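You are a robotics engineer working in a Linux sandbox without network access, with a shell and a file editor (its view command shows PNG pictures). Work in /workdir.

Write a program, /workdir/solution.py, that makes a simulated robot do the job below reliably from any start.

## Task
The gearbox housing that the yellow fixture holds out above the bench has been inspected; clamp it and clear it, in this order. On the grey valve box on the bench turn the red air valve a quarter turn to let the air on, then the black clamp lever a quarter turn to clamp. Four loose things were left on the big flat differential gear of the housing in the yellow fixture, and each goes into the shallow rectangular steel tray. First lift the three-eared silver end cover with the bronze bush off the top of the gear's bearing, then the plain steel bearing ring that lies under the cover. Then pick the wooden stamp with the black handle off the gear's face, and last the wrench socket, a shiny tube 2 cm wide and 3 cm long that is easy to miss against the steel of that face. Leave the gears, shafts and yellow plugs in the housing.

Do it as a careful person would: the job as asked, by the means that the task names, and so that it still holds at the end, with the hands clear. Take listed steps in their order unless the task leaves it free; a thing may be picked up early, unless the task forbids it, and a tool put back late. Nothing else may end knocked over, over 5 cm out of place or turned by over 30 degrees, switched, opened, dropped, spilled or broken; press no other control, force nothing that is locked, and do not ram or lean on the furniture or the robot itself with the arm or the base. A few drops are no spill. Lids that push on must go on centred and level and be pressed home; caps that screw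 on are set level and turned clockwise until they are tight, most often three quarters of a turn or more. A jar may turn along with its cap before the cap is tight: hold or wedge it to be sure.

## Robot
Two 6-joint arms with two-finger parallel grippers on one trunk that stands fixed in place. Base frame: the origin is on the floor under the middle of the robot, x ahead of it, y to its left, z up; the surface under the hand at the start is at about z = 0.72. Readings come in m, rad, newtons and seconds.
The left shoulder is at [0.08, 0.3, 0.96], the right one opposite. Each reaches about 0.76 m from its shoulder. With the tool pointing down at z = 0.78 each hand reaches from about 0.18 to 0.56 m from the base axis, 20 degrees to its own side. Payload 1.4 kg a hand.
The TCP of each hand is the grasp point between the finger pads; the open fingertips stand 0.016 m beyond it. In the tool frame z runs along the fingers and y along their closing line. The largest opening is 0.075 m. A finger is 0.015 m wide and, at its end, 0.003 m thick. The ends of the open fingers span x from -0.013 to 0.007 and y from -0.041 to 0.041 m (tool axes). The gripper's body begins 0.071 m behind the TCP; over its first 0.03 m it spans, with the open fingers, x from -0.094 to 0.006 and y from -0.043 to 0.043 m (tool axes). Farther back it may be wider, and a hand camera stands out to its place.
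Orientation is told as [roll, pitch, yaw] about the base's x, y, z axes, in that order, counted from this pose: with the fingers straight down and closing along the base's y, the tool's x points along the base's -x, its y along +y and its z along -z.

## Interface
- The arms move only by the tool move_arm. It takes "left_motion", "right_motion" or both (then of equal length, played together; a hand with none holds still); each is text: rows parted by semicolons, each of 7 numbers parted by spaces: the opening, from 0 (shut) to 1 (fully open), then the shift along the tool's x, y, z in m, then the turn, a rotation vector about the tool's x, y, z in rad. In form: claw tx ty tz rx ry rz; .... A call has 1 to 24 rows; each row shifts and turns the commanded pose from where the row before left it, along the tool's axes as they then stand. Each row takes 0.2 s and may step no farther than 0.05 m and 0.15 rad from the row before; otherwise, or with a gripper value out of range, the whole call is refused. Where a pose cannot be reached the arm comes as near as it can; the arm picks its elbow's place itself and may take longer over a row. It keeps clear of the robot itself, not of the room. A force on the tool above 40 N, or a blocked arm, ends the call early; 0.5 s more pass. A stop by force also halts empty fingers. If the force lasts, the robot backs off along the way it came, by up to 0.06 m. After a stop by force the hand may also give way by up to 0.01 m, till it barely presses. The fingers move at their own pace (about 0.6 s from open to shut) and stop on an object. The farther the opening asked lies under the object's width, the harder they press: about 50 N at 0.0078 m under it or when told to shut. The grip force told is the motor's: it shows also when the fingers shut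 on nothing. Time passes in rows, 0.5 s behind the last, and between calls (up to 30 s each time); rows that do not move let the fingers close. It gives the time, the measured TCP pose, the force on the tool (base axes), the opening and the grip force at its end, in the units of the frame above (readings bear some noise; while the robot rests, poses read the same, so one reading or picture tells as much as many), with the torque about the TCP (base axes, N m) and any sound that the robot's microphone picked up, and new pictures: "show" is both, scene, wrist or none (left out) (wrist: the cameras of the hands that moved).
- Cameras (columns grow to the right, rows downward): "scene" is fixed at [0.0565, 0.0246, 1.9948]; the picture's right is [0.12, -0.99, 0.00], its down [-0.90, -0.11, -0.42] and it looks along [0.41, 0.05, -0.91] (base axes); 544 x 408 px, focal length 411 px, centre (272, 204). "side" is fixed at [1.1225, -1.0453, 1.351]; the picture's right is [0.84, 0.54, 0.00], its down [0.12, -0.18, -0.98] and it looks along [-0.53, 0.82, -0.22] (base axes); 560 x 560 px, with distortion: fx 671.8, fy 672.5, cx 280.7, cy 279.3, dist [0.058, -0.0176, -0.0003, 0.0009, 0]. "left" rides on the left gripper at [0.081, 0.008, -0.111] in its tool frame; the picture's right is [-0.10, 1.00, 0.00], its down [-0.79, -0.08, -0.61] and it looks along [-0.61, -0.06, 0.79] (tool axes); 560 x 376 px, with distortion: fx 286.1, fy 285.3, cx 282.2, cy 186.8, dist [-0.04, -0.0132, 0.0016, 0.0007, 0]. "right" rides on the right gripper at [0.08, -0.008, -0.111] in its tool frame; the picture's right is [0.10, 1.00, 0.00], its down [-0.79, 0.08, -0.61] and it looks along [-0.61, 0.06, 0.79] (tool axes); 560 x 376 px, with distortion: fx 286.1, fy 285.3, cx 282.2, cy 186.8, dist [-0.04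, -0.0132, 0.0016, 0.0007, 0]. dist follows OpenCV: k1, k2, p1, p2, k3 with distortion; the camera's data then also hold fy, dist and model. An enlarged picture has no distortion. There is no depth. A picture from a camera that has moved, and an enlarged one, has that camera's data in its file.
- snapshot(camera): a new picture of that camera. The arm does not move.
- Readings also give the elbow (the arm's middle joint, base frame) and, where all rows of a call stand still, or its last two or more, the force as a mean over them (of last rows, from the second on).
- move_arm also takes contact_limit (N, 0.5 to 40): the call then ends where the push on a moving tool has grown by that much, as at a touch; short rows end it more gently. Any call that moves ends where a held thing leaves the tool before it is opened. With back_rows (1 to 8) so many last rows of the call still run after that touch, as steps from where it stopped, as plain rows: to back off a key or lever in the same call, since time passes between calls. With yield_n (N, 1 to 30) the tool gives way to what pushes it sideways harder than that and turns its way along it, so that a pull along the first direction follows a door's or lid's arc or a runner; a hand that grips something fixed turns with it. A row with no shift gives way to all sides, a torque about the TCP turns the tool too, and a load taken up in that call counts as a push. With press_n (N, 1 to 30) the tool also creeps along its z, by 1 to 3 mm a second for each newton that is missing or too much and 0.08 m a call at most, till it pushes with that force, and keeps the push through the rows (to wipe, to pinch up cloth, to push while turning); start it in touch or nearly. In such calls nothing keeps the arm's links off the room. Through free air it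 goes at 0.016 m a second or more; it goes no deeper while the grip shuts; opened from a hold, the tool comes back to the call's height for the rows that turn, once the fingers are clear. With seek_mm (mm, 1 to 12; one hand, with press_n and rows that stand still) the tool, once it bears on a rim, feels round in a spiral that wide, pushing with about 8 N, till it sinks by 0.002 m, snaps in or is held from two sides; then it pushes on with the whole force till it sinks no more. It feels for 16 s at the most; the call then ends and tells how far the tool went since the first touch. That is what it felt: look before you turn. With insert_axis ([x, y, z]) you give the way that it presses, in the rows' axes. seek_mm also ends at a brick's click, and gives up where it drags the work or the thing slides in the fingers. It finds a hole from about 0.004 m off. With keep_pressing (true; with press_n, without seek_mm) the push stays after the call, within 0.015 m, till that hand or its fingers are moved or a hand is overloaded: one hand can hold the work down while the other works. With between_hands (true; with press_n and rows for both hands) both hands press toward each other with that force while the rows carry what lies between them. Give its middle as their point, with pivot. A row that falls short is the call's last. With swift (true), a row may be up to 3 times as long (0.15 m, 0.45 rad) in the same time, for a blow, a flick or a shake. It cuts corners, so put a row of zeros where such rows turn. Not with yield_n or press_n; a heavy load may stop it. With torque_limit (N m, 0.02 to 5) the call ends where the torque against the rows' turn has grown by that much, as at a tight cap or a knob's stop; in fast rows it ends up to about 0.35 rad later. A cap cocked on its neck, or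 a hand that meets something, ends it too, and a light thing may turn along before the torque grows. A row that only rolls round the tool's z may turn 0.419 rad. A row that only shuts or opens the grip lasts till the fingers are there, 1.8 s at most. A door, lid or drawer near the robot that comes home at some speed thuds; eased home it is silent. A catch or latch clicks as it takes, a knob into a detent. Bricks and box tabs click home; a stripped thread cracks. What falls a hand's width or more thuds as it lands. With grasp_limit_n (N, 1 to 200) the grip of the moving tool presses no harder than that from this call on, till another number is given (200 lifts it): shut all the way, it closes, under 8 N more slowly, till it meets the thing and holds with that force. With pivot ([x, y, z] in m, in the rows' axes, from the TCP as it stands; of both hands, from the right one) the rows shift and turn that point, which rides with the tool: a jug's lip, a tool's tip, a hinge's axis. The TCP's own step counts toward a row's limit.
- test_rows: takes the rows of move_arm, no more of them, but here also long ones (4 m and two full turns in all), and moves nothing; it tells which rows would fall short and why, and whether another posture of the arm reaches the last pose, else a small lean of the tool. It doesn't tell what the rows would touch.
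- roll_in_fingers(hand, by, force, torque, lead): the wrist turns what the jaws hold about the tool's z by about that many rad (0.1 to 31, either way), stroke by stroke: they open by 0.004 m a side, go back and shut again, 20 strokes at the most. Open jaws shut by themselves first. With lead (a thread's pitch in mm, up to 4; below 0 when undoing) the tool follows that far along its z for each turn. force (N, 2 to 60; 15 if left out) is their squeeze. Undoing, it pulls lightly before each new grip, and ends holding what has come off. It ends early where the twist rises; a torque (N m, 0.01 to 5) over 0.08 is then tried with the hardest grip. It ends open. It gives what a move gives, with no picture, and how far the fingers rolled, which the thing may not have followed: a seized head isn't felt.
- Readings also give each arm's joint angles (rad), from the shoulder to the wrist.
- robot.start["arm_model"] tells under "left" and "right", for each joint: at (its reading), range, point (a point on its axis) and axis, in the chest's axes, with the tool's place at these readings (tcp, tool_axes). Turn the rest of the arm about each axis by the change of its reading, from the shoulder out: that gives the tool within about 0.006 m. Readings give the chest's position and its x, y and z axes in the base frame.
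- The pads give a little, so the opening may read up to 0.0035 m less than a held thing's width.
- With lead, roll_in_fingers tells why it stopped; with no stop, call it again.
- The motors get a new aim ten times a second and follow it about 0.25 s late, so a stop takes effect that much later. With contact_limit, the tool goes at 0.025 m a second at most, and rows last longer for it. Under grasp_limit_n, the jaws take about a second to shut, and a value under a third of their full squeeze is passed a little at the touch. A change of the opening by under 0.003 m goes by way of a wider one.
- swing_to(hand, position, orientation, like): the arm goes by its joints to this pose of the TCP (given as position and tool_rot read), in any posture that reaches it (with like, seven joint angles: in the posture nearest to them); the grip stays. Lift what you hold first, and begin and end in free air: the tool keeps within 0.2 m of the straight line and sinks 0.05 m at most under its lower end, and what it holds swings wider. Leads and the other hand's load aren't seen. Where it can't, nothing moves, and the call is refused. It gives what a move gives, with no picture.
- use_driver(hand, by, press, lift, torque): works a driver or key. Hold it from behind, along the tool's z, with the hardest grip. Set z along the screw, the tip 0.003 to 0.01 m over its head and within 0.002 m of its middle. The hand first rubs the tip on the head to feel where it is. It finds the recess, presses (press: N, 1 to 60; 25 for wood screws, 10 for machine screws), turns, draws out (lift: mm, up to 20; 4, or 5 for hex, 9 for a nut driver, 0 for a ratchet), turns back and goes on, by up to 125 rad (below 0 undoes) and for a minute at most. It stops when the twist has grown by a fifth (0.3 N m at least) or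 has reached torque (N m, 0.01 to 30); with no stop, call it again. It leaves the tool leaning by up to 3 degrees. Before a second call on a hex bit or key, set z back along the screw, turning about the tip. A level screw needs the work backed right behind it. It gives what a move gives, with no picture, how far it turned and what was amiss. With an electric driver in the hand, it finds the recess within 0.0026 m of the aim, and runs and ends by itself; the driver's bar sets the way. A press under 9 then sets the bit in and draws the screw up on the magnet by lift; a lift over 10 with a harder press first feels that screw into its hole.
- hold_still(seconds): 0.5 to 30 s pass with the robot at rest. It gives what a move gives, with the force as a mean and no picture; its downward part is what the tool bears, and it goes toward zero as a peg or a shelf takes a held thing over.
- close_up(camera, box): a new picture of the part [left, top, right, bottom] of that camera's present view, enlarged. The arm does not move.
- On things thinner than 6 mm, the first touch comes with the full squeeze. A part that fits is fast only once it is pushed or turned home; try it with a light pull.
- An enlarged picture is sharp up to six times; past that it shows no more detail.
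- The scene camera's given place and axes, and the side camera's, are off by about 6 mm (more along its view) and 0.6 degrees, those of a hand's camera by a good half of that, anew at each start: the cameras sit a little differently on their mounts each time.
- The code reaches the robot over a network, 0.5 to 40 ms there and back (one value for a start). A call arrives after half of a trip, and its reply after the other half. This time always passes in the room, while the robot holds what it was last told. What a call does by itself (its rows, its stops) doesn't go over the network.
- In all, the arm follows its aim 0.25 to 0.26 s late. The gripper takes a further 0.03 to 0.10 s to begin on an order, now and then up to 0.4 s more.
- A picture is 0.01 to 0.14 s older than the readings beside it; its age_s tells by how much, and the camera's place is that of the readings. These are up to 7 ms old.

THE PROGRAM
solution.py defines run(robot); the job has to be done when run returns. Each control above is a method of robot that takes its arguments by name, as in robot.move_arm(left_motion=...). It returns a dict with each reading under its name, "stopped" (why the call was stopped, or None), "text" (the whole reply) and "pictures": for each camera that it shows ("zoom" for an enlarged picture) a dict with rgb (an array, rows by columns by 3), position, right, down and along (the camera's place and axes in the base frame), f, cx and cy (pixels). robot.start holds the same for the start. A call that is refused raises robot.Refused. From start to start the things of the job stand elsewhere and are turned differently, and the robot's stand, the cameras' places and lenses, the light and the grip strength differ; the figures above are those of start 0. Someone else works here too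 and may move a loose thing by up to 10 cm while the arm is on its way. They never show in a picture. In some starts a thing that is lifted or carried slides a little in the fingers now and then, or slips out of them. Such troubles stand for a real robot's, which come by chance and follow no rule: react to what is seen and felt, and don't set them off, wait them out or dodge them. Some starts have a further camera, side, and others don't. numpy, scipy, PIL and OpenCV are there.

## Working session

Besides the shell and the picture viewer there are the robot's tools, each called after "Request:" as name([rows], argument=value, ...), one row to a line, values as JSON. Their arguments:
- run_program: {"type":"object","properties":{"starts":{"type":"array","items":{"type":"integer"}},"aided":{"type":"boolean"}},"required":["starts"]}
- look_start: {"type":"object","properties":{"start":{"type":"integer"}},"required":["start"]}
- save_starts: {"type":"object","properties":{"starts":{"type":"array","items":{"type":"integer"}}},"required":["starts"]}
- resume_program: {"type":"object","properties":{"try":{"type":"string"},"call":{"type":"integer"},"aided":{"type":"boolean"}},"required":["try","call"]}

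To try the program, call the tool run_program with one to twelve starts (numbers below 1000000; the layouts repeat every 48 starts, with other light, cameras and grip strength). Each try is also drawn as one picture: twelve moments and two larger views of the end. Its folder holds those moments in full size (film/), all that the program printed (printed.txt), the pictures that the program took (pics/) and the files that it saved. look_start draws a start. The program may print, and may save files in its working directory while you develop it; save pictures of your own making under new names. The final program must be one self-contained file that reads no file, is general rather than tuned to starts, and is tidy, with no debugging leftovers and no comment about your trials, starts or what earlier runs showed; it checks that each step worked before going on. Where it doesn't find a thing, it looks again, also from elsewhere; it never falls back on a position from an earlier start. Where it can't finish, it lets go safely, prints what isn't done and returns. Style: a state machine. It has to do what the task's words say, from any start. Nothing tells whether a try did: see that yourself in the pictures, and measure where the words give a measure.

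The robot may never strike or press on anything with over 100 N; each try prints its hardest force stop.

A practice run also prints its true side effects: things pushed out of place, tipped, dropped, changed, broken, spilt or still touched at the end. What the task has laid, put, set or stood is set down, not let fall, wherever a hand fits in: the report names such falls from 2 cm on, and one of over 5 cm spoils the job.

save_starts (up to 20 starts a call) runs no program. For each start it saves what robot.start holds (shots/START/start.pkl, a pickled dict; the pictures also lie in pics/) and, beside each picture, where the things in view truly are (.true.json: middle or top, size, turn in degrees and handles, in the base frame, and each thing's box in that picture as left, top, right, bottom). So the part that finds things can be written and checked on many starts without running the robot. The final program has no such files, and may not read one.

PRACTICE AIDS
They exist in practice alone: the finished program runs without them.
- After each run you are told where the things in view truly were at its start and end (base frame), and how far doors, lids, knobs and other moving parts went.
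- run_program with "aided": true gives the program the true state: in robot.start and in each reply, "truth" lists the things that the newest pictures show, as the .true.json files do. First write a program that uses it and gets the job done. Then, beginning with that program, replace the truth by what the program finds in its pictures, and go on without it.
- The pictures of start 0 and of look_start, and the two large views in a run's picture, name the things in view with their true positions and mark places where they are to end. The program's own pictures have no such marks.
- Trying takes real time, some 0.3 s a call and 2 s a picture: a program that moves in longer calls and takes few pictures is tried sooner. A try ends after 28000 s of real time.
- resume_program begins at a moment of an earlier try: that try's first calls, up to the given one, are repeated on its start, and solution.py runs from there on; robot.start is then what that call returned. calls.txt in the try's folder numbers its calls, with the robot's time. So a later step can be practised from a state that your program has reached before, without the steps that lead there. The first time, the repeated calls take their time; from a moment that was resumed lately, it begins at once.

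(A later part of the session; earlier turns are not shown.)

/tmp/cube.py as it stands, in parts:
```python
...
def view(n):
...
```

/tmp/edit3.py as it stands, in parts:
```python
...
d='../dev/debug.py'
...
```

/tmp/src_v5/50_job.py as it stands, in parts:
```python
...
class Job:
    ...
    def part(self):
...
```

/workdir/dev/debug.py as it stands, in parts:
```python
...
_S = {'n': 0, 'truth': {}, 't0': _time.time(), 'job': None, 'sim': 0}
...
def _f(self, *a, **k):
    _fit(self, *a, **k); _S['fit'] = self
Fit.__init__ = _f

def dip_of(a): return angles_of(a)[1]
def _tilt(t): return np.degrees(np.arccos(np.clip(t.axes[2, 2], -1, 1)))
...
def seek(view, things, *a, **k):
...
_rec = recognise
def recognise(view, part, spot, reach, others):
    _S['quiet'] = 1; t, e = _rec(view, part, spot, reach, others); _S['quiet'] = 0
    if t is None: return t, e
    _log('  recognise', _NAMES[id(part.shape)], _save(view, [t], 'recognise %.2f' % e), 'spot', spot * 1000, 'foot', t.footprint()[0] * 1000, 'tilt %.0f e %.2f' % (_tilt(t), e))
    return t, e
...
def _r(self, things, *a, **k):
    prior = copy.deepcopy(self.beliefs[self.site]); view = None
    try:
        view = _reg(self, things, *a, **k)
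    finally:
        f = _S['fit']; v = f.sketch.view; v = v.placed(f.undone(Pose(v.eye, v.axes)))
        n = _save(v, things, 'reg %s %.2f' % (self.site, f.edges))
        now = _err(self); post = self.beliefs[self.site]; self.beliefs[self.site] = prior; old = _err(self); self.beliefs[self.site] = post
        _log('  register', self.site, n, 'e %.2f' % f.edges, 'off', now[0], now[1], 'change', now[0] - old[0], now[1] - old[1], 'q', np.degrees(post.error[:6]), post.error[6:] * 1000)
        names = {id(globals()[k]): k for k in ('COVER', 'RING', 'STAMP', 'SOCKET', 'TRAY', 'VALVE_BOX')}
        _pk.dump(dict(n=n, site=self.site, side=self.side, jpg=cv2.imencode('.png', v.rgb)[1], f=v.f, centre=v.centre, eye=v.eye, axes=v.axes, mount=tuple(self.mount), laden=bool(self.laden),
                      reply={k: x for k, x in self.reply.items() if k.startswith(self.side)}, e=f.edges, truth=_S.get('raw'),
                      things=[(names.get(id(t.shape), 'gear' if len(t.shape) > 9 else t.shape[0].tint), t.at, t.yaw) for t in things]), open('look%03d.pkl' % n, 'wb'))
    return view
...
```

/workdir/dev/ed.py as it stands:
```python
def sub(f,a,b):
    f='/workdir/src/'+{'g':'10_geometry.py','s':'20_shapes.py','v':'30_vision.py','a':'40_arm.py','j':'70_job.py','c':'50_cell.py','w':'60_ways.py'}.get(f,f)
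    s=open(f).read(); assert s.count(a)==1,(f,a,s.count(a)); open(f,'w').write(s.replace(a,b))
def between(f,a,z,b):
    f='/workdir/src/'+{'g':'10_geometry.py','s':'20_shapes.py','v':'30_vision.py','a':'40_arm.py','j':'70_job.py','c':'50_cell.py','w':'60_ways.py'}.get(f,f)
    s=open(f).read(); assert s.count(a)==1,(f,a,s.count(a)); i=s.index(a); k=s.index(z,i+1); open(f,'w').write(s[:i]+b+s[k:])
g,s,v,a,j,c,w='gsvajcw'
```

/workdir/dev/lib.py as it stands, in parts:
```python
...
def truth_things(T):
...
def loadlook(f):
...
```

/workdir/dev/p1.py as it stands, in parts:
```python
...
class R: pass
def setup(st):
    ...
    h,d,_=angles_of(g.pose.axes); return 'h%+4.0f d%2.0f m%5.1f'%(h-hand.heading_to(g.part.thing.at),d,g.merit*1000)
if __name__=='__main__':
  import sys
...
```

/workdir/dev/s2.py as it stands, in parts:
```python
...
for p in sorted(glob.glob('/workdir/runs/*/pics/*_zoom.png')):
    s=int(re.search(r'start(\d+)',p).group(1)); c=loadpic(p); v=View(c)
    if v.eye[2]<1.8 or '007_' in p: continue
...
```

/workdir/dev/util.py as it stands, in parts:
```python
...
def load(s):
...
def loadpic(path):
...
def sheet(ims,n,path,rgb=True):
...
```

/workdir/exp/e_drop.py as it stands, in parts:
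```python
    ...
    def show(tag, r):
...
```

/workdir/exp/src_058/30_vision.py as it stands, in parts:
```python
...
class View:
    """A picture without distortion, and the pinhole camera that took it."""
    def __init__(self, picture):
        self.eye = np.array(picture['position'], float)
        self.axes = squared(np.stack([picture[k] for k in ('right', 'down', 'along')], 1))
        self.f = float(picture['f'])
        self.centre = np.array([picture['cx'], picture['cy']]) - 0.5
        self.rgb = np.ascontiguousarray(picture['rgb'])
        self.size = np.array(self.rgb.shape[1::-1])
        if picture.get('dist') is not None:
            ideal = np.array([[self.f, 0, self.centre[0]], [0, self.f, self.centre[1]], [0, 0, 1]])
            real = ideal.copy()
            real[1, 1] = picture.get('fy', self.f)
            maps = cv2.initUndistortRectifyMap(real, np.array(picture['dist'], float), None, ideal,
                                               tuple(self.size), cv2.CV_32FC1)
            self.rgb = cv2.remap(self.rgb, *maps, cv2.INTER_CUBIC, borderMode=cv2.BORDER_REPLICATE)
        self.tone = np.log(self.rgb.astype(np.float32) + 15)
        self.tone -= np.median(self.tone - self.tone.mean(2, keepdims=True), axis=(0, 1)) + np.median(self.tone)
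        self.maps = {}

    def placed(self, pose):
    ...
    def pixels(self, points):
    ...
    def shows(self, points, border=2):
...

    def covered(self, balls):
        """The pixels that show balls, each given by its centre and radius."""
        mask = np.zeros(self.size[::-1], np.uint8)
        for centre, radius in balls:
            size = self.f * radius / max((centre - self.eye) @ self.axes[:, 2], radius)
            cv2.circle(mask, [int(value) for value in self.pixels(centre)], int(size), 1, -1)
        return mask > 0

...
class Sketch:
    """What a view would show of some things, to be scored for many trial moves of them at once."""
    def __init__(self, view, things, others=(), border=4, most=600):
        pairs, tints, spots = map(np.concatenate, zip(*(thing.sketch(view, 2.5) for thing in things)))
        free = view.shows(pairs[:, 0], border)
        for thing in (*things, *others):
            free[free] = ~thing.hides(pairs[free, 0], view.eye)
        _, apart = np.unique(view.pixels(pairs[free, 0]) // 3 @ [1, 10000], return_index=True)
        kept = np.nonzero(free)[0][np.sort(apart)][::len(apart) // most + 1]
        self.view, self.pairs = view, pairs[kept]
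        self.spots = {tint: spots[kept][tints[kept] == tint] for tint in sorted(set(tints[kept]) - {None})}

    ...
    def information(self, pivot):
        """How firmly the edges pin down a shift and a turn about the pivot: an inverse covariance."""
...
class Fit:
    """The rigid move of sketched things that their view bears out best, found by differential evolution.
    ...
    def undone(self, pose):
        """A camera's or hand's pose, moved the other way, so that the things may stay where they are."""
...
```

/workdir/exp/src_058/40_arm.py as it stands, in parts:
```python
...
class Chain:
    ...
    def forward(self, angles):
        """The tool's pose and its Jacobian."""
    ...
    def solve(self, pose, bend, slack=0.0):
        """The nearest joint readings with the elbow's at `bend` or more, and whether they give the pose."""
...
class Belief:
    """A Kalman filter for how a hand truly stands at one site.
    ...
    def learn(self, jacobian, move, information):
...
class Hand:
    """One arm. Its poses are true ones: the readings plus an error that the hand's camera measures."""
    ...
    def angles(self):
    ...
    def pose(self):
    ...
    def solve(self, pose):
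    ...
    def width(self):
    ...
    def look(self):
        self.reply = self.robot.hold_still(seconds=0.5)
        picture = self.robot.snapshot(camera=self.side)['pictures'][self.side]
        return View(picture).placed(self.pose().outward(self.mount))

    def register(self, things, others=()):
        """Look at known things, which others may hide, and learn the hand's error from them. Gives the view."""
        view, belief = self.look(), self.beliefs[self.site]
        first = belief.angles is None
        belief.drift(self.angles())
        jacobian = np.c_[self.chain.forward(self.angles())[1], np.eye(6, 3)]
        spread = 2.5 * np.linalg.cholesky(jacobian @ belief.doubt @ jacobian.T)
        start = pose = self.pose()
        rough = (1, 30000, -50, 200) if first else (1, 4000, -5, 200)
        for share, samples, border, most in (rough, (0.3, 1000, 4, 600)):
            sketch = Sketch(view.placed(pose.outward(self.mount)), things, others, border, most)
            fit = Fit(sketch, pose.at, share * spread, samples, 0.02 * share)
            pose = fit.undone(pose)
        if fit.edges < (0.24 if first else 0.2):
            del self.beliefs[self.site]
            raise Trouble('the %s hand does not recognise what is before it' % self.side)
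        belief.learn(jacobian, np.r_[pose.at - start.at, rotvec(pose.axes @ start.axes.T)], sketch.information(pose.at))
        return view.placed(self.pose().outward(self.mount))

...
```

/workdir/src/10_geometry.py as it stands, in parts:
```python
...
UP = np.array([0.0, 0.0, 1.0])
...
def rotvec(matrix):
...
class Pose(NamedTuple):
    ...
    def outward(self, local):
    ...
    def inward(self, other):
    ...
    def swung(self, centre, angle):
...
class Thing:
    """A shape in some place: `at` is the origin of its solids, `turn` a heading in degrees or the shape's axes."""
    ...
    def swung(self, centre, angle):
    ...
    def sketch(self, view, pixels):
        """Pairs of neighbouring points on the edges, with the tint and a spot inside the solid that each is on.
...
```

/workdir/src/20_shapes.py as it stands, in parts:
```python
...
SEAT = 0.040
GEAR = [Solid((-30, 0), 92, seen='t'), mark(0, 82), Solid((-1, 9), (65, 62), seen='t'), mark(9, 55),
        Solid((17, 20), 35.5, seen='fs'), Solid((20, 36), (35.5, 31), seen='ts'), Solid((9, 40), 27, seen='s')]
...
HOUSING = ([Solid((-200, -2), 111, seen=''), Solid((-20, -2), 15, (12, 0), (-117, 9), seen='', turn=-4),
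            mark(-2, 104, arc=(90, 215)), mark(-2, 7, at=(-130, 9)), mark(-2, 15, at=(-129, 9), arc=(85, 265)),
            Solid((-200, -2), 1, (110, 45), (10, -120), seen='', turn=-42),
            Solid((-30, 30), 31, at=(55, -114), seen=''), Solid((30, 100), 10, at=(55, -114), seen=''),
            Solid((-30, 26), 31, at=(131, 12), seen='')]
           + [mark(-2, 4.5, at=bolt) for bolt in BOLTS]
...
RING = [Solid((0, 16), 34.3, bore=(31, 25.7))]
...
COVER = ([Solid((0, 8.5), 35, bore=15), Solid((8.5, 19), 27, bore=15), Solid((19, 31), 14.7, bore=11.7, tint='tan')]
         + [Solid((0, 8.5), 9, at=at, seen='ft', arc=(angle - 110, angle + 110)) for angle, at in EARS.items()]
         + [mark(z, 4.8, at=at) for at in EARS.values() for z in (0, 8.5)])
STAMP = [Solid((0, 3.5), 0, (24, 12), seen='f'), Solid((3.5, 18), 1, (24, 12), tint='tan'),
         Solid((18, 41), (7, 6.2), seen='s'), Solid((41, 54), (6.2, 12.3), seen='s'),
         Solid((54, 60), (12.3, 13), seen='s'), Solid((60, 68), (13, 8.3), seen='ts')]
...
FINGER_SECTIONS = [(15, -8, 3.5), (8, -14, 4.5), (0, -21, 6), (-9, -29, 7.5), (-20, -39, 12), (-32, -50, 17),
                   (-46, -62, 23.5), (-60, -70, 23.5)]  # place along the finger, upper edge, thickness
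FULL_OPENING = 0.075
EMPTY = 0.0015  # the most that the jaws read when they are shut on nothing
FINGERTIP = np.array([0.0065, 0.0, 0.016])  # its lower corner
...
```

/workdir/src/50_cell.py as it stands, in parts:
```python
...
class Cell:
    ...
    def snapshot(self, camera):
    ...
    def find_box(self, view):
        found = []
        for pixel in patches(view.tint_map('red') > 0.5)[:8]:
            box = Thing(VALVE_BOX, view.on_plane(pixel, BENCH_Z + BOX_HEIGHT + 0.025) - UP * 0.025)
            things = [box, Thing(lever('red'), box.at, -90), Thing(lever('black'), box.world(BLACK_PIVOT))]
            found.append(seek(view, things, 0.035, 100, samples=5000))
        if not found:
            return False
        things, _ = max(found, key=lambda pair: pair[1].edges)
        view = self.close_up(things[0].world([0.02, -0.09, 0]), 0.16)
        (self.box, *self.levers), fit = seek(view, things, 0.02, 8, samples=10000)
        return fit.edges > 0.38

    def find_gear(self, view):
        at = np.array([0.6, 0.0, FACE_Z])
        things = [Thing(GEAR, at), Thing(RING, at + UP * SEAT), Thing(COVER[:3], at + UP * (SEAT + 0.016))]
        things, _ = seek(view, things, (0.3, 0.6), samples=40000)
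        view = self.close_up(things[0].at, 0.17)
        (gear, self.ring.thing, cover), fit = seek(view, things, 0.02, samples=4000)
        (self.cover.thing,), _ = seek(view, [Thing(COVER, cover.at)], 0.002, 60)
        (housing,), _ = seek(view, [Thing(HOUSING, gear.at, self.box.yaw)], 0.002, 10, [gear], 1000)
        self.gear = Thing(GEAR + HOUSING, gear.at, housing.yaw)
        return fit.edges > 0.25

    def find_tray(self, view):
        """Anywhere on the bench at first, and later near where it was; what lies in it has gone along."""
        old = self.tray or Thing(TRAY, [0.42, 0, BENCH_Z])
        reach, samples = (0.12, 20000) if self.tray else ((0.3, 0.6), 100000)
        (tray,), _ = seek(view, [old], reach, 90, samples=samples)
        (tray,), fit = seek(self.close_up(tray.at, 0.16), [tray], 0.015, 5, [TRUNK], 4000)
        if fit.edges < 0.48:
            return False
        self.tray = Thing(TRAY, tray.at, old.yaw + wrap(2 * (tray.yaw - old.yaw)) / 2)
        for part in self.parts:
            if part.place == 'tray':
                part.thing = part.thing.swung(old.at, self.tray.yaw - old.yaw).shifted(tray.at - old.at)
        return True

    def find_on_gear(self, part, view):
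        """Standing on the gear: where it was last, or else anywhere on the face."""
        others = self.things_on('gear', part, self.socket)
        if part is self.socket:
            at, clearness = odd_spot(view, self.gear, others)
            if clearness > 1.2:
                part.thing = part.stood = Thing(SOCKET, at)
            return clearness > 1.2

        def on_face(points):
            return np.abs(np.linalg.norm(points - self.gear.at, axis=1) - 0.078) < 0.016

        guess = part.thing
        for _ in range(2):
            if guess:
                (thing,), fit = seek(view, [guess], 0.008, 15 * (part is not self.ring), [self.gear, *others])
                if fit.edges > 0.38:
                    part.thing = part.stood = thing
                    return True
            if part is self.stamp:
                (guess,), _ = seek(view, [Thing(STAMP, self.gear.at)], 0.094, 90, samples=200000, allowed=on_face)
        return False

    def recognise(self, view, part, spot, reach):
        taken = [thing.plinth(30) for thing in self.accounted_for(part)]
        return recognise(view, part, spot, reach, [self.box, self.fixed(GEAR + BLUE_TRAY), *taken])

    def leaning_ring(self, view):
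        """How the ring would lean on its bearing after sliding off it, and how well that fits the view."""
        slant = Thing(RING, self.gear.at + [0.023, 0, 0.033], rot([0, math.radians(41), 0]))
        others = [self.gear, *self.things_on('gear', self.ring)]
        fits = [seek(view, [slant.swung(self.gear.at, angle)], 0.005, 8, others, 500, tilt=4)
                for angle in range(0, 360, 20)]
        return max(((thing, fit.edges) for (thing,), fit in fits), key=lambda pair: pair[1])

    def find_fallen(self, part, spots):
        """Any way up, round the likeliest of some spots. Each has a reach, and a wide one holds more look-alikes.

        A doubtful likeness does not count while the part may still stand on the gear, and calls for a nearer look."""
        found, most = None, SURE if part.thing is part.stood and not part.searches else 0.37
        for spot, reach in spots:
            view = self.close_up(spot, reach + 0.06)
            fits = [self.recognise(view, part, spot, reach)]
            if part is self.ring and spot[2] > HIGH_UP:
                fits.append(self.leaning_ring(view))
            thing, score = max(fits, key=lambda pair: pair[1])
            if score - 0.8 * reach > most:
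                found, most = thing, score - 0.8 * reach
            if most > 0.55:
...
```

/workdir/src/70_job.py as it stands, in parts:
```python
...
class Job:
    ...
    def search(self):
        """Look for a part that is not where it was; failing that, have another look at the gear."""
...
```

```bash
cd /workdir/dev; export PYTHONPATH=.:$PYTHONPATH; cat > q2.py <<'E'
# first registrations, offline
from p1 import *
import re,sys,os
def firsts(lo=44):
    for f in sorted(glob.glob('../runs/0*/log.txt')):
        if int(f[8:11])<lo: continue
        log=open(f).read(); seen=set()
        for m in re.finditer(r'register (\w+) (\d+) e ([\d.]+)',log):
            if m[1] in seen: continue
            seen.add(m[1]); p=f[:-7]+'look%03d.pkl'%int(m[2])
            later=re.findall(r'register %s \d+ e ([\d.]+) .* q \[([^\]]*)\] \[([^\]]*)\]'%m[1],log)
            if os.path.exists(p): yield m[1],float(m[3]),p,later
def replay(p):
    L=loadlook(p); st=int(re.search(r'start(\d+)',p)[1])%48
    S,T=load(st); r=R(); r.start=S
    Hand.find_mount=lambda self,view: Pose(*L['mount'])
    h=Hand(r,L['side']); h.reply={**S,**L['reply']}; h.site=L['site']
    h.look=lambda: L['view'].placed(h.pose().outward(h.mount))
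    return h,L
last={}
_fit=Fit.__init__
def _f(self,*a,**k): _fit(self,*a,**k); last['fit']=self
Fit.__init__=_f
if __name__=='__main__':
  rows=[x for x in firsts() if x[1]<float(sys.argv[1])]
  for site,e,p,later in rows[int(sys.argv[2])::2]:
    h,L=replay(p); t=time.time()
    try: h.register(L['th']); ok='ok  '
    except Trouble: ok='FAIL'
    er=h.beliefs[h.site].error
    print(p[8:],site,'was %.2f now %.2f'%(e,last['fit'].edges),ok,np.degrees(er[:6]).round(1),(er[6:]*1000).round(),'| later',later[min(2,len(later)-1)],'%.0fs'%(time.time()-t),flush=True)
E
(python q2.py 0.34 0 > /tmp/a0 & python q2.py 0.34 1 > /tmp/a1; wait); cat /tmp/a0 /tmp/a1 | sort -k2,2 -k4,4; cd ../runs;  grep -h "seek other33 \[4\]" 04[4-9]*/log.txt 05*/log.txt | awk '{print $(NF-2)}' | sort | head -5 | tr '\n' ' '
```

```text
056_start52/look018.pkl gear was 0.27 now 0.28 ok   [-0.3 -1.2 -1.  -2.3 -0.7  0.9] [-10.   4.   1.] | later ('0.38', '-0.3 -0.9 -0.6 -2.2  0.4  0.9', '-10.1  -4.   -1.3') 1s
047_start52/look018.pkl gear was 0.30 now 0.30 ok   [-0.2 -1.2 -0.9 -2.5 -0.3  1. ] [-10.   1.  -0.] | later ('0.41', ' 0.4 -0.6 -0.4 -3.1  0.7  2.3', '-12.1  -0.8  -1.1') 1s
051_start3011/look018.pkl gear was 0.30 now 0.30 ok   [ 0.2 -1.6 -1.3 -1.5  1.6 -2. ] [-13.  -4.   3.] | later ('0.39', '-0.1 -1.  -0.7 -2.8  3.  -2.6', '-15.1 -11.5  -3. ') 1s
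056_start3039/look018.pkl gear was 0.31 now 0.32 ok   [ 0.5 -0.2  0.   3.3 -0.2 -0.4] [-3. -5. -0.] | later ('0.43', ' 0.5  0.3  0.4  1.9  0.1 -0.3', '-1.3 -5.5 -2.4') 1s
044_start19/look009.pkl gear was 0.32 now 0.31 ok   [-0.2  0.4  0.4  2.3 -0.4  2.2] [3. 2. 0.] | later ('0.47', ' 0.2  0.4 -0.   4.   0.5  2.8', '10.9  6.9  4.4') 1s
045_start13/look009.pkl gear was 0.32 now 0.35 ok   [ 0.5  1.5  0.9  1.4 -0.5  0.1] [14. -8.  2.] | later ('0.42', ' 0.3  1.2  0.4  3.4 -1.5 -1.2', '21.1 -0.7  6.5') 1s
049_start19/look010.pkl gear was 0.32 now 0.32 ok   [-0.1  0.5  0.5  1.7 -0.5  1.6] [ 2.  3. -2.] | later ('0.45', '0.2 0.5 0.1 3.  0.7 3.6', '10.3  6.8  2.1') 1s
049_start35/look010.pkl gear was 0.32 now 0.32 ok   [ 0.5 -1.5 -1.3 -1.5  1.1 -2. ] [-11.  -7.   4.] | later ('0.42', ' 0.4 -0.8 -0.7 -2.9  1.3 -3. ', '-13.5  -8.4  -1.2') 1s
051_start3009/look018.pkl gear was 0.33 now 0.34 ok   [ 0.2 -1.8 -1.2 -3.6  0.5  0.4] [-18.  -5.  -3.] | later ('0.31', '-0.1 -1.5 -0.7 -2.9 -1.  -1.6', '-22.6   2.4  -2.2') 1s
059_start8/look006.pkl tray was 0.20 now 0.20 FAIL [0. 0. 0. 0. 0. 0.] [0. 0. 0.] | later ('0.57', '-1.9  1.   0.5  7.3 -1.6  0.1', '26.7 -3.9 -1.2') 1s
056_start3039/look014.pkl tray was 0.21 now 0.26 ok   [ 0.5 -0.7  0.1 -0.2 -0.  -0.8] [-11.   6.   2.] | later ('0.22', '-0.4  0.   0.6 -0.2 -0.4 -0.8', '-9.1  7.6 -0.8') 1s
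056_start3026/look014.pkl tray was 0.22 now 0.20 FAIL [0. 0. 0. 0. 0. 0.] [0. 0. 0.] | later ('0.67', '-0.   0.2  0.5  2.7 -0.7 -2.5', '12.5  8.7  2.3') 1s
046_start29/look024.pkl tray was 0.25 now 0.25 ok   [ 0.1  0.2 -0.1  2.1  1.5 -0.4] [ 4. -4.  1.] | later ('0.38', '-0.4 -0.  -0.9  5.4  0.8 -1.8', '10.8 -3.1 -1.1') 1s
048_start39/look018.pkl tray was 0.26 now 0.26 ok   [ 0.1  0.5 -0.1  1.1 -0.5 -2.5] [15. -6.  1.] | later ('0.43', ' 0.1  0.3 -0.3  1.5 -1.1 -3.9', '16.5  0.3 -0.4') 1s
049_start2/look006.pkl tray was 0.31 now 0.31 ok   [ 0.4 -0.   0.1  1.8  2.8 -2.5] [4. 5. 0.] | later ('0.64', ' 0.7 -0.1 -0.6  5.   0.9 -2.8', '14.8  3.1  1.1') 1s
056_start68/look014.pkl tray was 0.31 now 0.30 ok   [-0.2 -0.4 -0.6 -0.1  1.1 -0.7] [ 7. -1.  3.] | later ('0.66', ' 0.1 -0.3  0.3  0.1  1.2 -1.7', '4.9 1.3 1.2') 1s
046_start21/look032.pkl tray was 0.32 now 0.32 ok   [-0.4 -0.4  0.4  0.8 -0.4  1.1] [-9.  6. -0.] | later ('0.45', '-0.9 -0.7 -0.9  3.6 -3.8  0.8', ' 4.7 16.  -1.8') 1s
046_start23/look024.pkl tray was 0.32 now 0.32 ok   [ 0.1 -0.4  0.1  1.1  2.  -0. ] [-7.  3.  1.] | later ('0.38', '-0.3  0.5  1.  -0.6 -0.6 -0.7', '6.2 6.7 6.6') 1s
056_start93/look014.pkl tray was 0.33 now 0.34 ok   [ 1.  -0.7 -0.1  1.   1.8 -0.1] [-14.   1.   2.] | later ('0.73', ' 0.5 -0.5  0.1  0.7 -1.1 -1.9', '-7.5 11.   2.1') 1s
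0.48 0.52 0.55 0.59 0.59 
```

```bash
cd /workdir/dev; export PYTHONPATH=.:$PYTHONPATH; cat > q3.py <<'E'
from q2 import *
import q2
rows=[x for x in firsts() if x[0]=='tray' and x[1]<0.40]
ims=[]
for site,e,p,later in rows[int(sys.argv[1])::2]:
    h,L=replay(p); view=h.look(); things=L['th']; belief=Belief()
    jac=np.c_[h.chain.forward(h.angles())[1],np.eye(6,3)]; spread=2.5*np.linalg.cholesky(jac@belief.doubt@jac.T); out=[]
    best=None
    for sh,n,pull in ((1,30000,.02),(1.4,30000,.02),(1.4,150000,.02),(1.4,150000,.005),(0.6,30000,.02)):
        pose=h.pose(); t=time.time()
        for share,samples,border,most,pl in ((sh,n,-50,200,pull),(0.3,1000,4,600,0.006)):
            sk=Sketch(view.placed(pose.outward(h.mount)),things,(),border,most); fit=Fit(sk,pose.at,share*spread,samples,pl); pose=fit.undone(pose)
        d=np.linalg.solve(spread/2.5,np.r_[pose.at-h.pose().at,rotvec(pose.axes@h.pose().axes.T)])
        out.append('%.2f(%.1f)'%(fit.edges,np.linalg.norm(d)))
        if best is None or fit.edges>best[0]: best=fit.edges,pose,d
    print(p[8:],'was %.2f'%e,*out,best[2].round(1),flush=True)
    if e<0.32: cv2.imwrite('/tmp/v/t_%s.png'%p[8:-12],show(view.placed(best[1].outward(h.mount)),things,1,True,'%s %.2f'%(p[8:-12],best[0]))[...,::-1])
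E
rm -f /tmp/v/t_*; (python q3.py 0 > /tmp/a0 & python q3.py 1 > /tmp/a1; wait); cat /tmp/a0 /tmp/a1 | sort -k3,3; python -c "
from util import *
sheet([cv2.imread(f) for f in sorted(glob.glob('/tmp/v/t_*'))][:6],2,'/tmp/v/a.png',False)"
```

```text
059_start8/look006.pkl was 0.20 0.20(2.2) 0.22(2.4) 0.20(2.2) 0.35(6.8) 0.21(2.1) [ 1.4  2.9  1.4  3.5  4.7 -0.8]
056_start3039/look014.pkl was 0.21 0.26(2.2) 0.21(2.6) 0.26(2.5) 0.29(5.7) 0.25(1.7) [-0.5  1.4 -0.  -4.9 -0.2 -2.4]
056_start3026/look014.pkl was 0.22 0.20(1.8) 0.25(3.1) 0.20(2.5) 0.28(4.5) 0.20(1.5) [-0.8  0.8 -0.8 -0.6 -4.3 -0.1]
046_start29/look024.pkl was 0.25 0.25(1.5) 0.25(2.5) 0.25(1.4) 0.25(2.7) 0.25(1.3) [ 0.   0.5  0.1  1.3 -0.2 -0.3]
048_start39/look018.pkl was 0.26 0.26(3.2) 0.26(3.2) 0.26(3.3) 0.27(3.6) 0.23(2.3) [ 0.9  0.3 -0.1  1.8  1.9 -2.3]
049_start2/look006.pkl was 0.31 0.31(3.0) 0.29(3.4) 0.31(2.9) 0.29(3.6) 0.32(2.9) [ 0.4  1.4  0.   0.5 -1.2 -2.1]
056_start68/look014.pkl was 0.31 0.30(1.8) 0.31(2.0) 0.28(2.0) 0.38(2.8) 0.30(1.4) [ 0.9  1.  -0.1  0.7 -1.5 -1.9]
046_start21/look032.pkl was 0.32 0.32(2.0) 0.33(2.3) 0.34(2.0) 0.33(2.3) 0.33(1.9) [-0.9 -0.   0.3 -0.8 -1.   1.2]
046_start23/look024.pkl was 0.32 0.32(1.8) 0.33(1.4) 0.32(2.0) 0.33(2.5) 0.34(1.5) [-0.4  0.8  0.3 -0.3 -1.1 -0.2]
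056_start93/look014.pkl was 0.33 0.34(2.9) 0.34(2.9) 0.34(2.8) 0.35(2.8) 0.33(2.2) [-1.1 -0.7  0.9 -0.1 -2.3 -0.2]
048_start44/look014.pkl was 0.34 0.34(2.4) 0.36(2.4) 0.35(2.9) 0.33(3.1) 0.32(1.4) [ 1.   1.4  0.7  0.8  1.3 -0.5]
049_start7/look006.pkl was 0.34 0.34(3.5) 0.34(3.6) 0.34(3.4) 0.33(3.7) 0.25(2.0) [-0.1  2.   1.  -0.3 -2.6  0.2]
050_start3002/look014.pkl was 0.34 0.34(2.7) 0.35(3.7) 0.36(4.0) 0.36(4.1) 0.33(2.3) [-0.8  0.7  1.  -1.6 -2.3  2.5]
056_start3038/look014.pkl was 0.34 0.24(1.5) 0.29(3.2) 0.28(3.2) 0.27(4.8) 0.26(1.1) [-0.5  0.1 -0.7 -1.1 -2.6  1.2]
058_start7/look006.pkl was 0.34 0.34(3.3) 0.35(3.3) 0.34(3.4) 0.35(3.4) 0.29(2.0) [-0.1  2.   0.9 -0.4 -2.4  0.5]
044_start17/look017.pkl was 0.35 0.35(1.6) 0.34(1.8) 0.39(2.5) 0.37(2.8) 0.34(1.2) [ 0.  -0.8 -0.1 -0.7 -1.2  1.9]
048_start41/look014.pkl was 0.35 0.35(2.9) 0.41(3.8) 0.35(2.7) 0.40(3.8) 0.34(2.4) [ 0.4  0.6  0.1 -0.1  3.5  1.4]
047_start26/look014.pkl was 0.36 0.36(1.3) 0.40(1.5) 0.37(1.7) 0.37(1.8) 0.39(1.3) [ 0.4 -0.5  0.3  0.5  1.1  0.6]
048_start47/look014.pkl was 0.36 0.36(1.5) 0.36(1.6) 0.38(1.7) 0.38(2.0) 0.37(1.5) [ 0.6  1.2  0.2  0.2  1.5 -0. ]
050_start3005/look016.pkl was 0.36 0.39(3.0) 0.36(2.9) 0.35(2.9) 0.37(5.6) 0.29(2.2) [ 1.   2.4  0.1  0.9  0.2 -0.9]
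059_start17/look006.pkl was 0.36 0.36(1.7) 0.37(2.4) 0.38(2.5) 0.36(2.4) 0.35(1.4) [ 0.1 -0.8 -0.2 -0.8 -1.1  1.9]
046_start24/look024.pkl was 0.37 0.37(1.6) 0.37(1.6) 0.36(1.6) 0.34(2.3) 0.36(1.3) [-0.1 -0.   1.   0.1  1.2 -0.3]
046_start25/look024.pkl was 0.39 0.39(3.2) 0.38(3.0) 0.38(3.5) 0.38(4.6) 0.39(2.9) [-0.4  0.5  0.6  0.1  0.8  3. ]
046_start31/look024.pkl was 0.39 0.39(3.4) 0.38(3.2) 0.40(3.6) 0.38(3.5) 0.38(3.1) [ 0.4 -0.2  0.2  2.   2.   2.1]
048_start42/look014.pkl was 0.39 0.39(2.8) 0.41(2.9) 0.41(2.8) 0.38(4.4) 0.42(2.7) [-0.8  1.5  0.1  0.1 -1.8 -1.1]
058_start17/look006.pkl was 0.39 0.39(1.8) 0.36(1.5) 0.39(1.8) 0.36(1.5) 0.37(1.5) [ 0.2 -0.8  0.5  0.5 -0.2  1.4]
```

View /tmp/v/a.png

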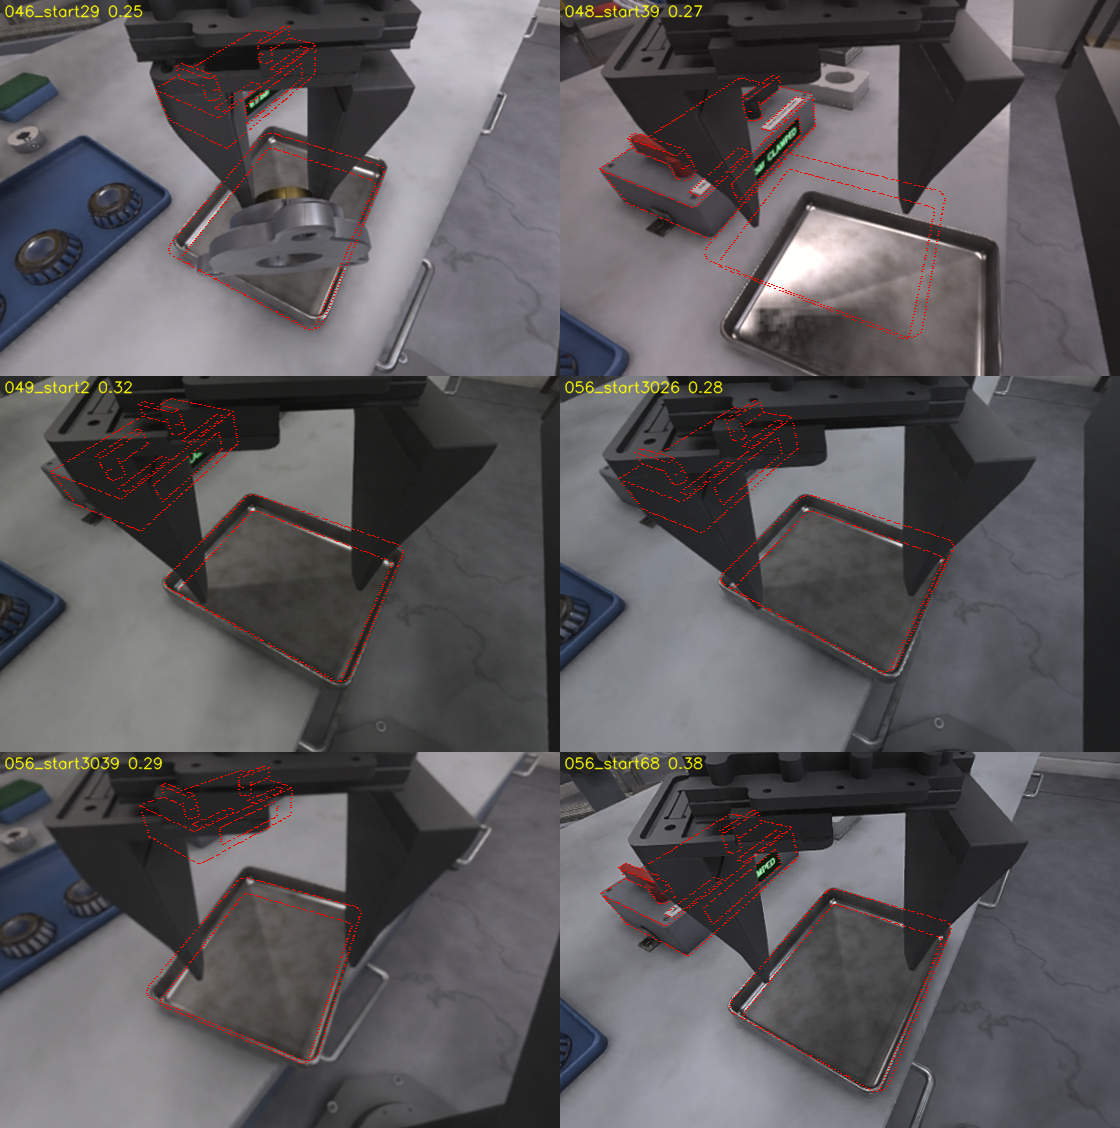

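```bash
cd /workdir/dev; export PYTHONPATH=.:$PYTHONPATH; python - <<'E'
from ed import *
sub(v,"        self.maps = {}\n","        self.maps, self.blind = {}, []  # the latter: outlines in the picture of what is in the camera's way\n")
sub(v,'''    def covered(self, balls):''','''    def unblocked(self, points):
        mask = np.zeros(self.size[::-1], np.uint8)
        for outline in self.blind:
            cv2.fillConvexPoly(mask, cv2.convexHull(np.int32(outline)), 1)
        columns, rows = np.int32(np.clip(self.pixels(points), 0, self.size - 1)).T
        return cv2.dilate(mask, np.ones((9, 9)))[rows, columns] == 0

    def covered(self, balls):''')
sub(v,"free = view.shows(pairs[:, 0], border)\n","free = view.shows(pairs[:, 0], border) & view.unblocked(pairs[:, 0])\n")
sub(a,'''        picture = self.robot.snapshot(camera=self.side)['pictures'][self.side]
        return View(picture).placed(self.pose().outward(self.mount))
''','''        return self.blinded(View(self.robot.snapshot(camera=self.side)['pictures'][self.side]))

    def blinded(self, view):
        """The hand's view in its true place, less what the fingers and the gripper's body hide."""
        fingers = self.outline(self.width())[0][:8 * len(FINGER_SECTIONS)]
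        view.blind = [view.placed(self.mount).pixels(points)
                      for points in (fingers[fingers[:, 1] > 0], fingers[fingers[:, 1] < 0], GRIPPER_BODY)]
        return view.placed(self.pose().outward(self.mount))
''')
sub(s,"FULL_OPENING = 0.075\n","GRIPPER_BODY = np.array(list(product((0.006, -0.094), (-0.055, 0.055), (-0.06, -0.1))))\nFULL_OPENING = 0.075\n")
E
sed -i 's/h.look=lambda: L\[.view.\].placed(h.pose().outward(h.mount))/h.look=lambda: h.blinded(L["view"])/' q2.py
cat > q4.py <<'E'
from q2 import *
ims=[]
for p in ('046_start29/look024.pkl','056_start3026/look014.pkl','059_start8/look006.pkl','056_start3039/look014.pkl'):
    h,L=replay('../runs/'+p); v=h.look()
    try: v=h.register(L['th'])
    except Trouble: pass
    im=show(v,L['th'],1)
    for o in v.blind: cv2.polylines(im,[cv2.convexHull(np.int32(o))],True,(0,255,0),1)
    im=im[::-1,::-1].copy(); cv2.putText(im,'%s %.2f'%(p[:13],last['fit'].edges),(4,16),0,0.5,(255,255,0),1); ims.append(im)
sheet(ims,2,'/tmp/v/a.png')
E
python q4.py
```

```text
(no output)
```

View /tmp/v/a.png

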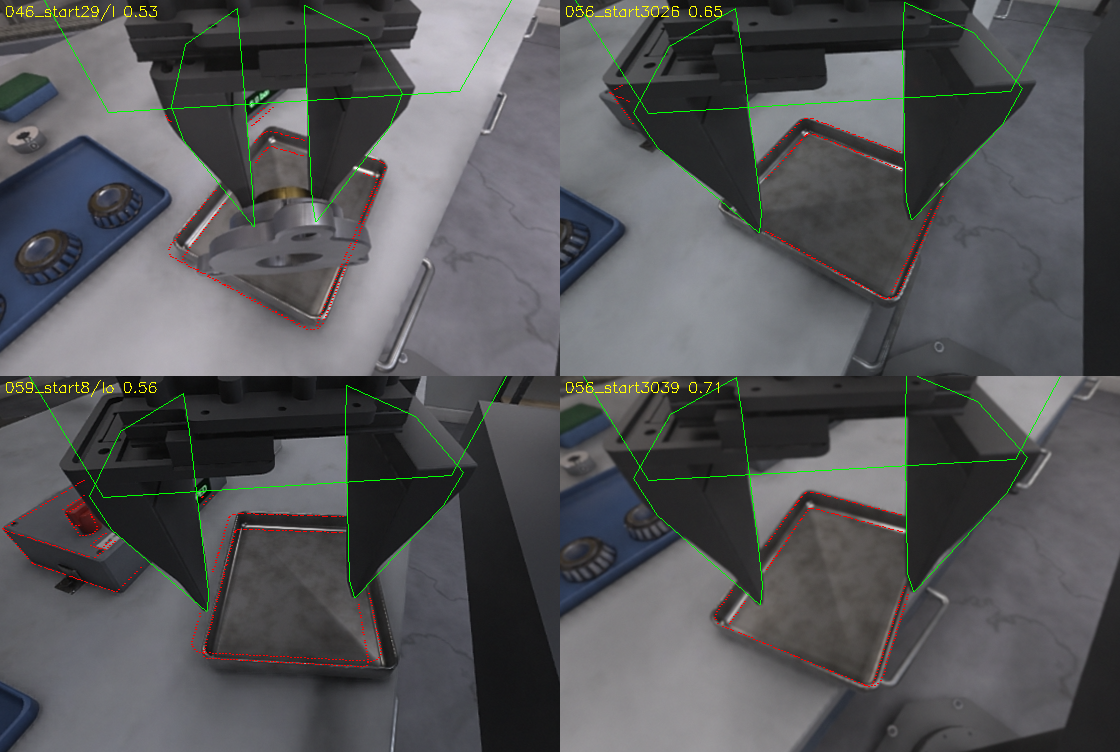

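```bash
cd /workdir/dev; export PYTHONPATH=.:$PYTHONPATH; python - <<'E'
from ed import *
sub(s,"(-0.055, 0.055), (-0.06, -0.1)","(-0.045, 0.045), (-0.068, -0.1)")
E
cat > q5.py <<'E'
from q2 import *
rows=[x for x in firsts(46)]
for site,e,p,later in rows[int(sys.argv[1])::2]:
    h,L=replay(p); old=Pose(L['eye'],L['axes']).outward(h.mount.inward(Pose(np.zeros(3),np.eye(3))))
    try: h.register(L['th']); ok='ok'
    except Trouble: ok='FAIL'
    f=last['fit']; v=f.sketch.view; new=f.undone(Pose(v.eye,v.axes)).outward(h.mount.inward(Pose(np.zeros(3),np.eye(3))))
    # a wide search for comparison
    h2,_=replay(p); view=h2.look(); jac=np.c_[h2.chain.forward(h2.angles())[1],np.eye(6,3)]; spread=2.5*np.linalg.cholesky(jac@Belief().doubt@jac.T); pose=h2.pose()
    for share,samples,border,most,pl in ((1.3,60000,-50,200,0.02),(0.3,1000,4,600,0.006)):
        sk=Sketch(view.placed(pose.outward(h.mount)),L['th'],(),border,most); fit=Fit(sk,pose.at,share*spread,samples,pl); pose=fit.undone(pose)
    print(site,p[8:-4],'was %.2f now %.2f wide %.2f'%(e,f.edges,fit.edges),ok,'moved %.1f wide %.1f'%(1000*np.linalg.norm(new.at-old.at),1000*np.linalg.norm(pose.at-new.at)),flush=True)
E
(python q5.py 0 > /tmp/a0 & python q5.py 1 > /tmp/a1; wait); cat /tmp/a0 /tmp/a1 > /tmp/a; for s in tray gear levers; do grep ^$s /tmp/a | wc -l; grep ^$s /tmp/a | sort -k6,6 | head -6; echo; done; echo 'wide better:'; awk '$8-$6>0.05' /tmp/a; echo 'wide worse:'; awk '$8-$6<-0.05' /tmp/a
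```

```text
66
tray 048_start39/look018 was 0.26 now 0.35 wide 0.33 ok moved 7.6 wide 2.1
tray 051_start3013/look018 was 0.47 now 0.43 wide 0.42 ok moved 8.6 wide 0.9
tray 046_start29/look024 was 0.25 now 0.48 wide 0.53 ok moved 4.5 wide 6.4
tray 046_start21/look032 was 0.32 now 0.55 wide 0.56 ok moved 4.1 wide 2.7
tray 048_start43/look014 was 0.46 now 0.55 wide 0.59 ok moved 2.1 wide 7.0
tray 059_start8/look006 was 0.20 now 0.55 wide 0.61 ok moved 13.1 wide 11.0

66
gear 056_start52/look018 was 0.27 now 0.28 wide 0.28 ok moved 4.6 wide 5.9
gear 047_start52/look018 was 0.30 now 0.30 wide 0.32 ok moved 1.8 wide 9.7
gear 051_start3011/look018 was 0.30 now 0.30 wide 0.30 ok moved 2.2 wide 2.5
gear 049_start19/look010 was 0.32 now 0.32 wide 0.34 ok moved 0.7 wide 4.0
gear 049_start35/look010 was 0.32 now 0.32 wide 0.32 ok moved 0.0 wide 5.0
gear 056_start3039/look018 was 0.31 now 0.32 wide 0.31 ok moved 1.1 wide 1.8

46
levers 051_start3013/look006 was 0.35 now 0.37 wide 0.80 ok moved 4.4 wide 4.7
levers 047_start37/look006 was 0.78 now 0.44 wide 0.80 ok moved 2.2 wide 1.4
levers 047_start10/look006 was 0.81 now 0.70 wide 0.80 ok moved 1.8 wide 1.7
levers 048_start47/look006 was 0.74 now 0.73 wide 0.75 ok moved 2.2 wide 2.7
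levers 056_start3039/look006 was 0.73 now 0.74 wide 0.74 ok moved 1.3 wide 0.6
levers 050_start3004/look006 was 0.76 now 0.75 wide 0.76 ok moved 1.2 wide 1.1

wide better:
tray 046_start29/look024 was 0.25 now 0.48 wide 0.53 ok moved 4.5 wide 6.4
levers 047_start10/look006 was 0.81 now 0.70 wide 0.80 ok moved 1.8 wide 1.7
levers 047_start37/look006 was 0.78 now 0.44 wide 0.80 ok moved 2.2 wide 1.4
tray 059_start8/look006 was 0.20 now 0.55 wide 0.61 ok moved 13.1 wide 11.0
tray 048_start41/look014 was 0.35 now 0.56 wide 0.63 ok moved 0.3 wide 4.7
levers 051_start3013/look006 was 0.35 now 0.37 wide 0.80 ok moved 4.4 wide 4.7
tray 056_start3009/look014 was 0.49 now 0.61 wide 0.67 ok moved 7.4 wide 6.4
wide worse:
tray 059_start22/look006 was 0.48 now 0.71 wide 0.61 ok moved 1.1 wide 3.8
```

```bash
cd /workdir/dev; export PYTHONPATH=.:$PYTHONPATH; python - <<'E'
from ed import *
sub(v,'''def recognise(view, part''','''def likeliest(finds):
    """Of pairs of something and its fit, the one that the picture bears out best."""
    return max(finds, key=lambda find: find[1].edges)


def recognise(view, part''')
between(a,"        start = pose = self.pose()\n","        if fit.edges < (0.24",'''        start = self.pose()

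        def search(*rough):
            pose = start
            for share, samples, border, most in (rough, (0.3, 1000, 4, 600)):
                sketch = Sketch(view.placed(pose.outward(self.mount)), things, others, border, most)
                fit = Fit(sketch, pose.at, share * spread, samples, 0.02 * share)
                pose = fit.undone(pose)
            return pose, fit

        found, fit = likeliest([search(share, 30000, -50, 200) for share in (0.8, 1, 1.3)] if first
                               else [search(1, 4000, -5, 200)])
''')
sub(a,"        belief.learn(jacobian, np.r_[pose.at - start.at, rotvec(pose.axes @ start.axes.T)], sketch.information(pose.at))\n",
"        move = np.r_[found.at - start.at, rotvec(found.axes @ start.axes.T)]\n        belief.learn(jacobian, move, fit.sketch.information(found.at))\n")
sub(c,"        things, _ = max(found, key=lambda pair: pair[1].edges)\n","        things, _ = likeliest(found)\n")
between(c,"        (gear, self.ring.thing, cover), fit","    def find_tray",'''        (gear, ring, cover), _ = seek(view, things, 0.02, samples=4000)
        (housing,), fit = seek(view, [Thing(HOUSING, gear.at, self.box.yaw)], 0.002, 10, [gear], 1000)
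        self.gear = Thing(GEAR + HOUSING, gear.at, housing.yaw)
        self.ring.thing = self.ring.stood = ring
        self.cover.thing = self.cover.stood = Thing(COVER, cover.at)
        return fit.edges > 0.35

''')
between(c,"        guess = part.thing\n","    def recognise(self",'''        def stands_near(guess):
            (thing,), fit = likeliest(seek(view, [guess.swung(guess.at, turn)], 0.008, swing, [self.gear, *others])
                                      for turn in ((0, 30, 60, 90) if part is self.cover else (0,)))
            if fit.edges > 0.38:
                part.thing = part.stood = thing
            return fit.edges > 0.38

        swing = 0 if part is self.ring else 15
        if part.thing and stands_near(part.thing):
            return True
        return part is self.stamp and stands_near(
            seek(view, [Thing(STAMP, self.gear.at)], 0.094, 90, samples=200000, allowed=on_face)[0][0])

''')
between(c,"        fits = [seek(view, [slant","    def find_fallen",'''        (thing,), fit = likeliest(seek(view, [slant.swung(self.gear.at, angle)], 0.005, 8, others, 500, tilt=4)
                                  for angle in range(0, 360, 20))
        return thing, fit.edges

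''')
sub('../dev/debug.py',"_fit(self, *a, **k); _S['fit'] = self","_fit(self, *a, **k); _S['fit'] = self\n_lk = likeliest\ndef likeliest(finds):\n    out = _lk(list(finds)); _S['fit'] = out[1]; return out")
E
cat > q6.py <<'E'
from p1 import *
import re,sys,os
import lib
best={}
_lk=lib.likeliest
def lk(f):
    out=_lk(list(f)); best['e']=out[1].edges; best['t']=out[0]; return out
lib.likeliest=lk
fs=[f for f in sorted(glob.glob('../runs/0*/log.txt')) if int(f[8:11])>=40]
seen=set(); rows=[]
for f in fs[::-1]:
    st=int(re.search(r'start(\d+)',f)[1])
    if st not in seen: seen.add(st); rows.append((f,st))
for f,st in rows[int(sys.argv[1])::2]:
    log=open(f).read(); d=f[:-7]
    m=re.search(r'seek other7 \[2\] at \[([^\]]*)\]',log); y=re.search(r'seek other33 \[4\] .* yaw (-?\d+)',log)
    if not(m and y): continue
    g=np.array(m[1].split(),float)/1000
    zs=sorted(glob.glob(d+'pics/*_zoom.png')); views=[View(loadpic(z)) for z in zs[:12]]
    vs=[v for v in views if np.linalg.norm(v.pixels(g)-v.size/2)<60][:2]
    if len(vs)<2: continue
    cell,hand,w=setup(st%48); T=load(st%48)[1]
    cell.gear=Thing(GEAR+HOUSING,g,float(y[1])); cell.ring.thing=Thing(RING,g+UP*SEAT); cell.cover.thing=Thing(COVER,g+UP*(SEAT+.016)); ts=cell.stamp.thing; cell.stamp.thing=cell.socket.thing=None
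    a=cell.find_on_gear(cell.cover,vs[1]); e=best['e']; yaw=best['t'][0].yaw-cell.gear.yaw
    b=cell.find_on_gear(cell.stamp,vs[1]); e2=best['e']
    print(d[8:],'cover %.2f yaw %.0f stamp %.2f off %.0f'%(e,yaw%120,e2,1000*np.linalg.norm(best['t'][0].at-g-ts.at+truth_things(T)['gear'].at)),flush=True)
E
(python q6.py 0 > /tmp/a0 & python q6.py 1 > /tmp/a1; wait); cat /tmp/a0 /tmp/a1 > /tmp/a; wc -l /tmp/a; sort -k3,3 /tmp/a | head -6; echo; sort -k7,7 /tmp/a | head -5; awk '{print $5}' /tmp/a | sort -n | uniq -c | tr '\n' ' '; awk '{print $9}' /tmp/a | sort -n | uniq -c | tr '\n' ' '
```

```text
66 /tmp/a
050_start3003/ cover 0.24 yaw 6 stamp 0.60 off 1
042_start14/ cover 0.26 yaw 94 stamp 0.59 off 1
059_start3043/ cover 0.28 yaw 95 stamp 0.60 off 2
046_start23/ cover 0.43 yaw 60 stamp 0.65 off 5
058_start0/ cover 0.45 yaw 60 stamp 0.55 off 1
045_start40/ cover 0.47 yaw 59 stamp 0.53 off 1

051_start3012/ cover 0.70 yaw 60 stamp 0.44 off 1
043_start62/ cover 0.71 yaw 60 stamp 0.45 off 1
056_start3026/ cover 0.65 yaw 60 stamp 0.47 off 1
041_start131/ cover 0.52 yaw 60 stamp 0.48 off 1
041_start50/ cover 0.52 yaw 60 stamp 0.49 off 1
      1 6      10 59      51 60       2 61       1 94       1 95       6 0      39 1      17 2       3 3       1 5 
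```

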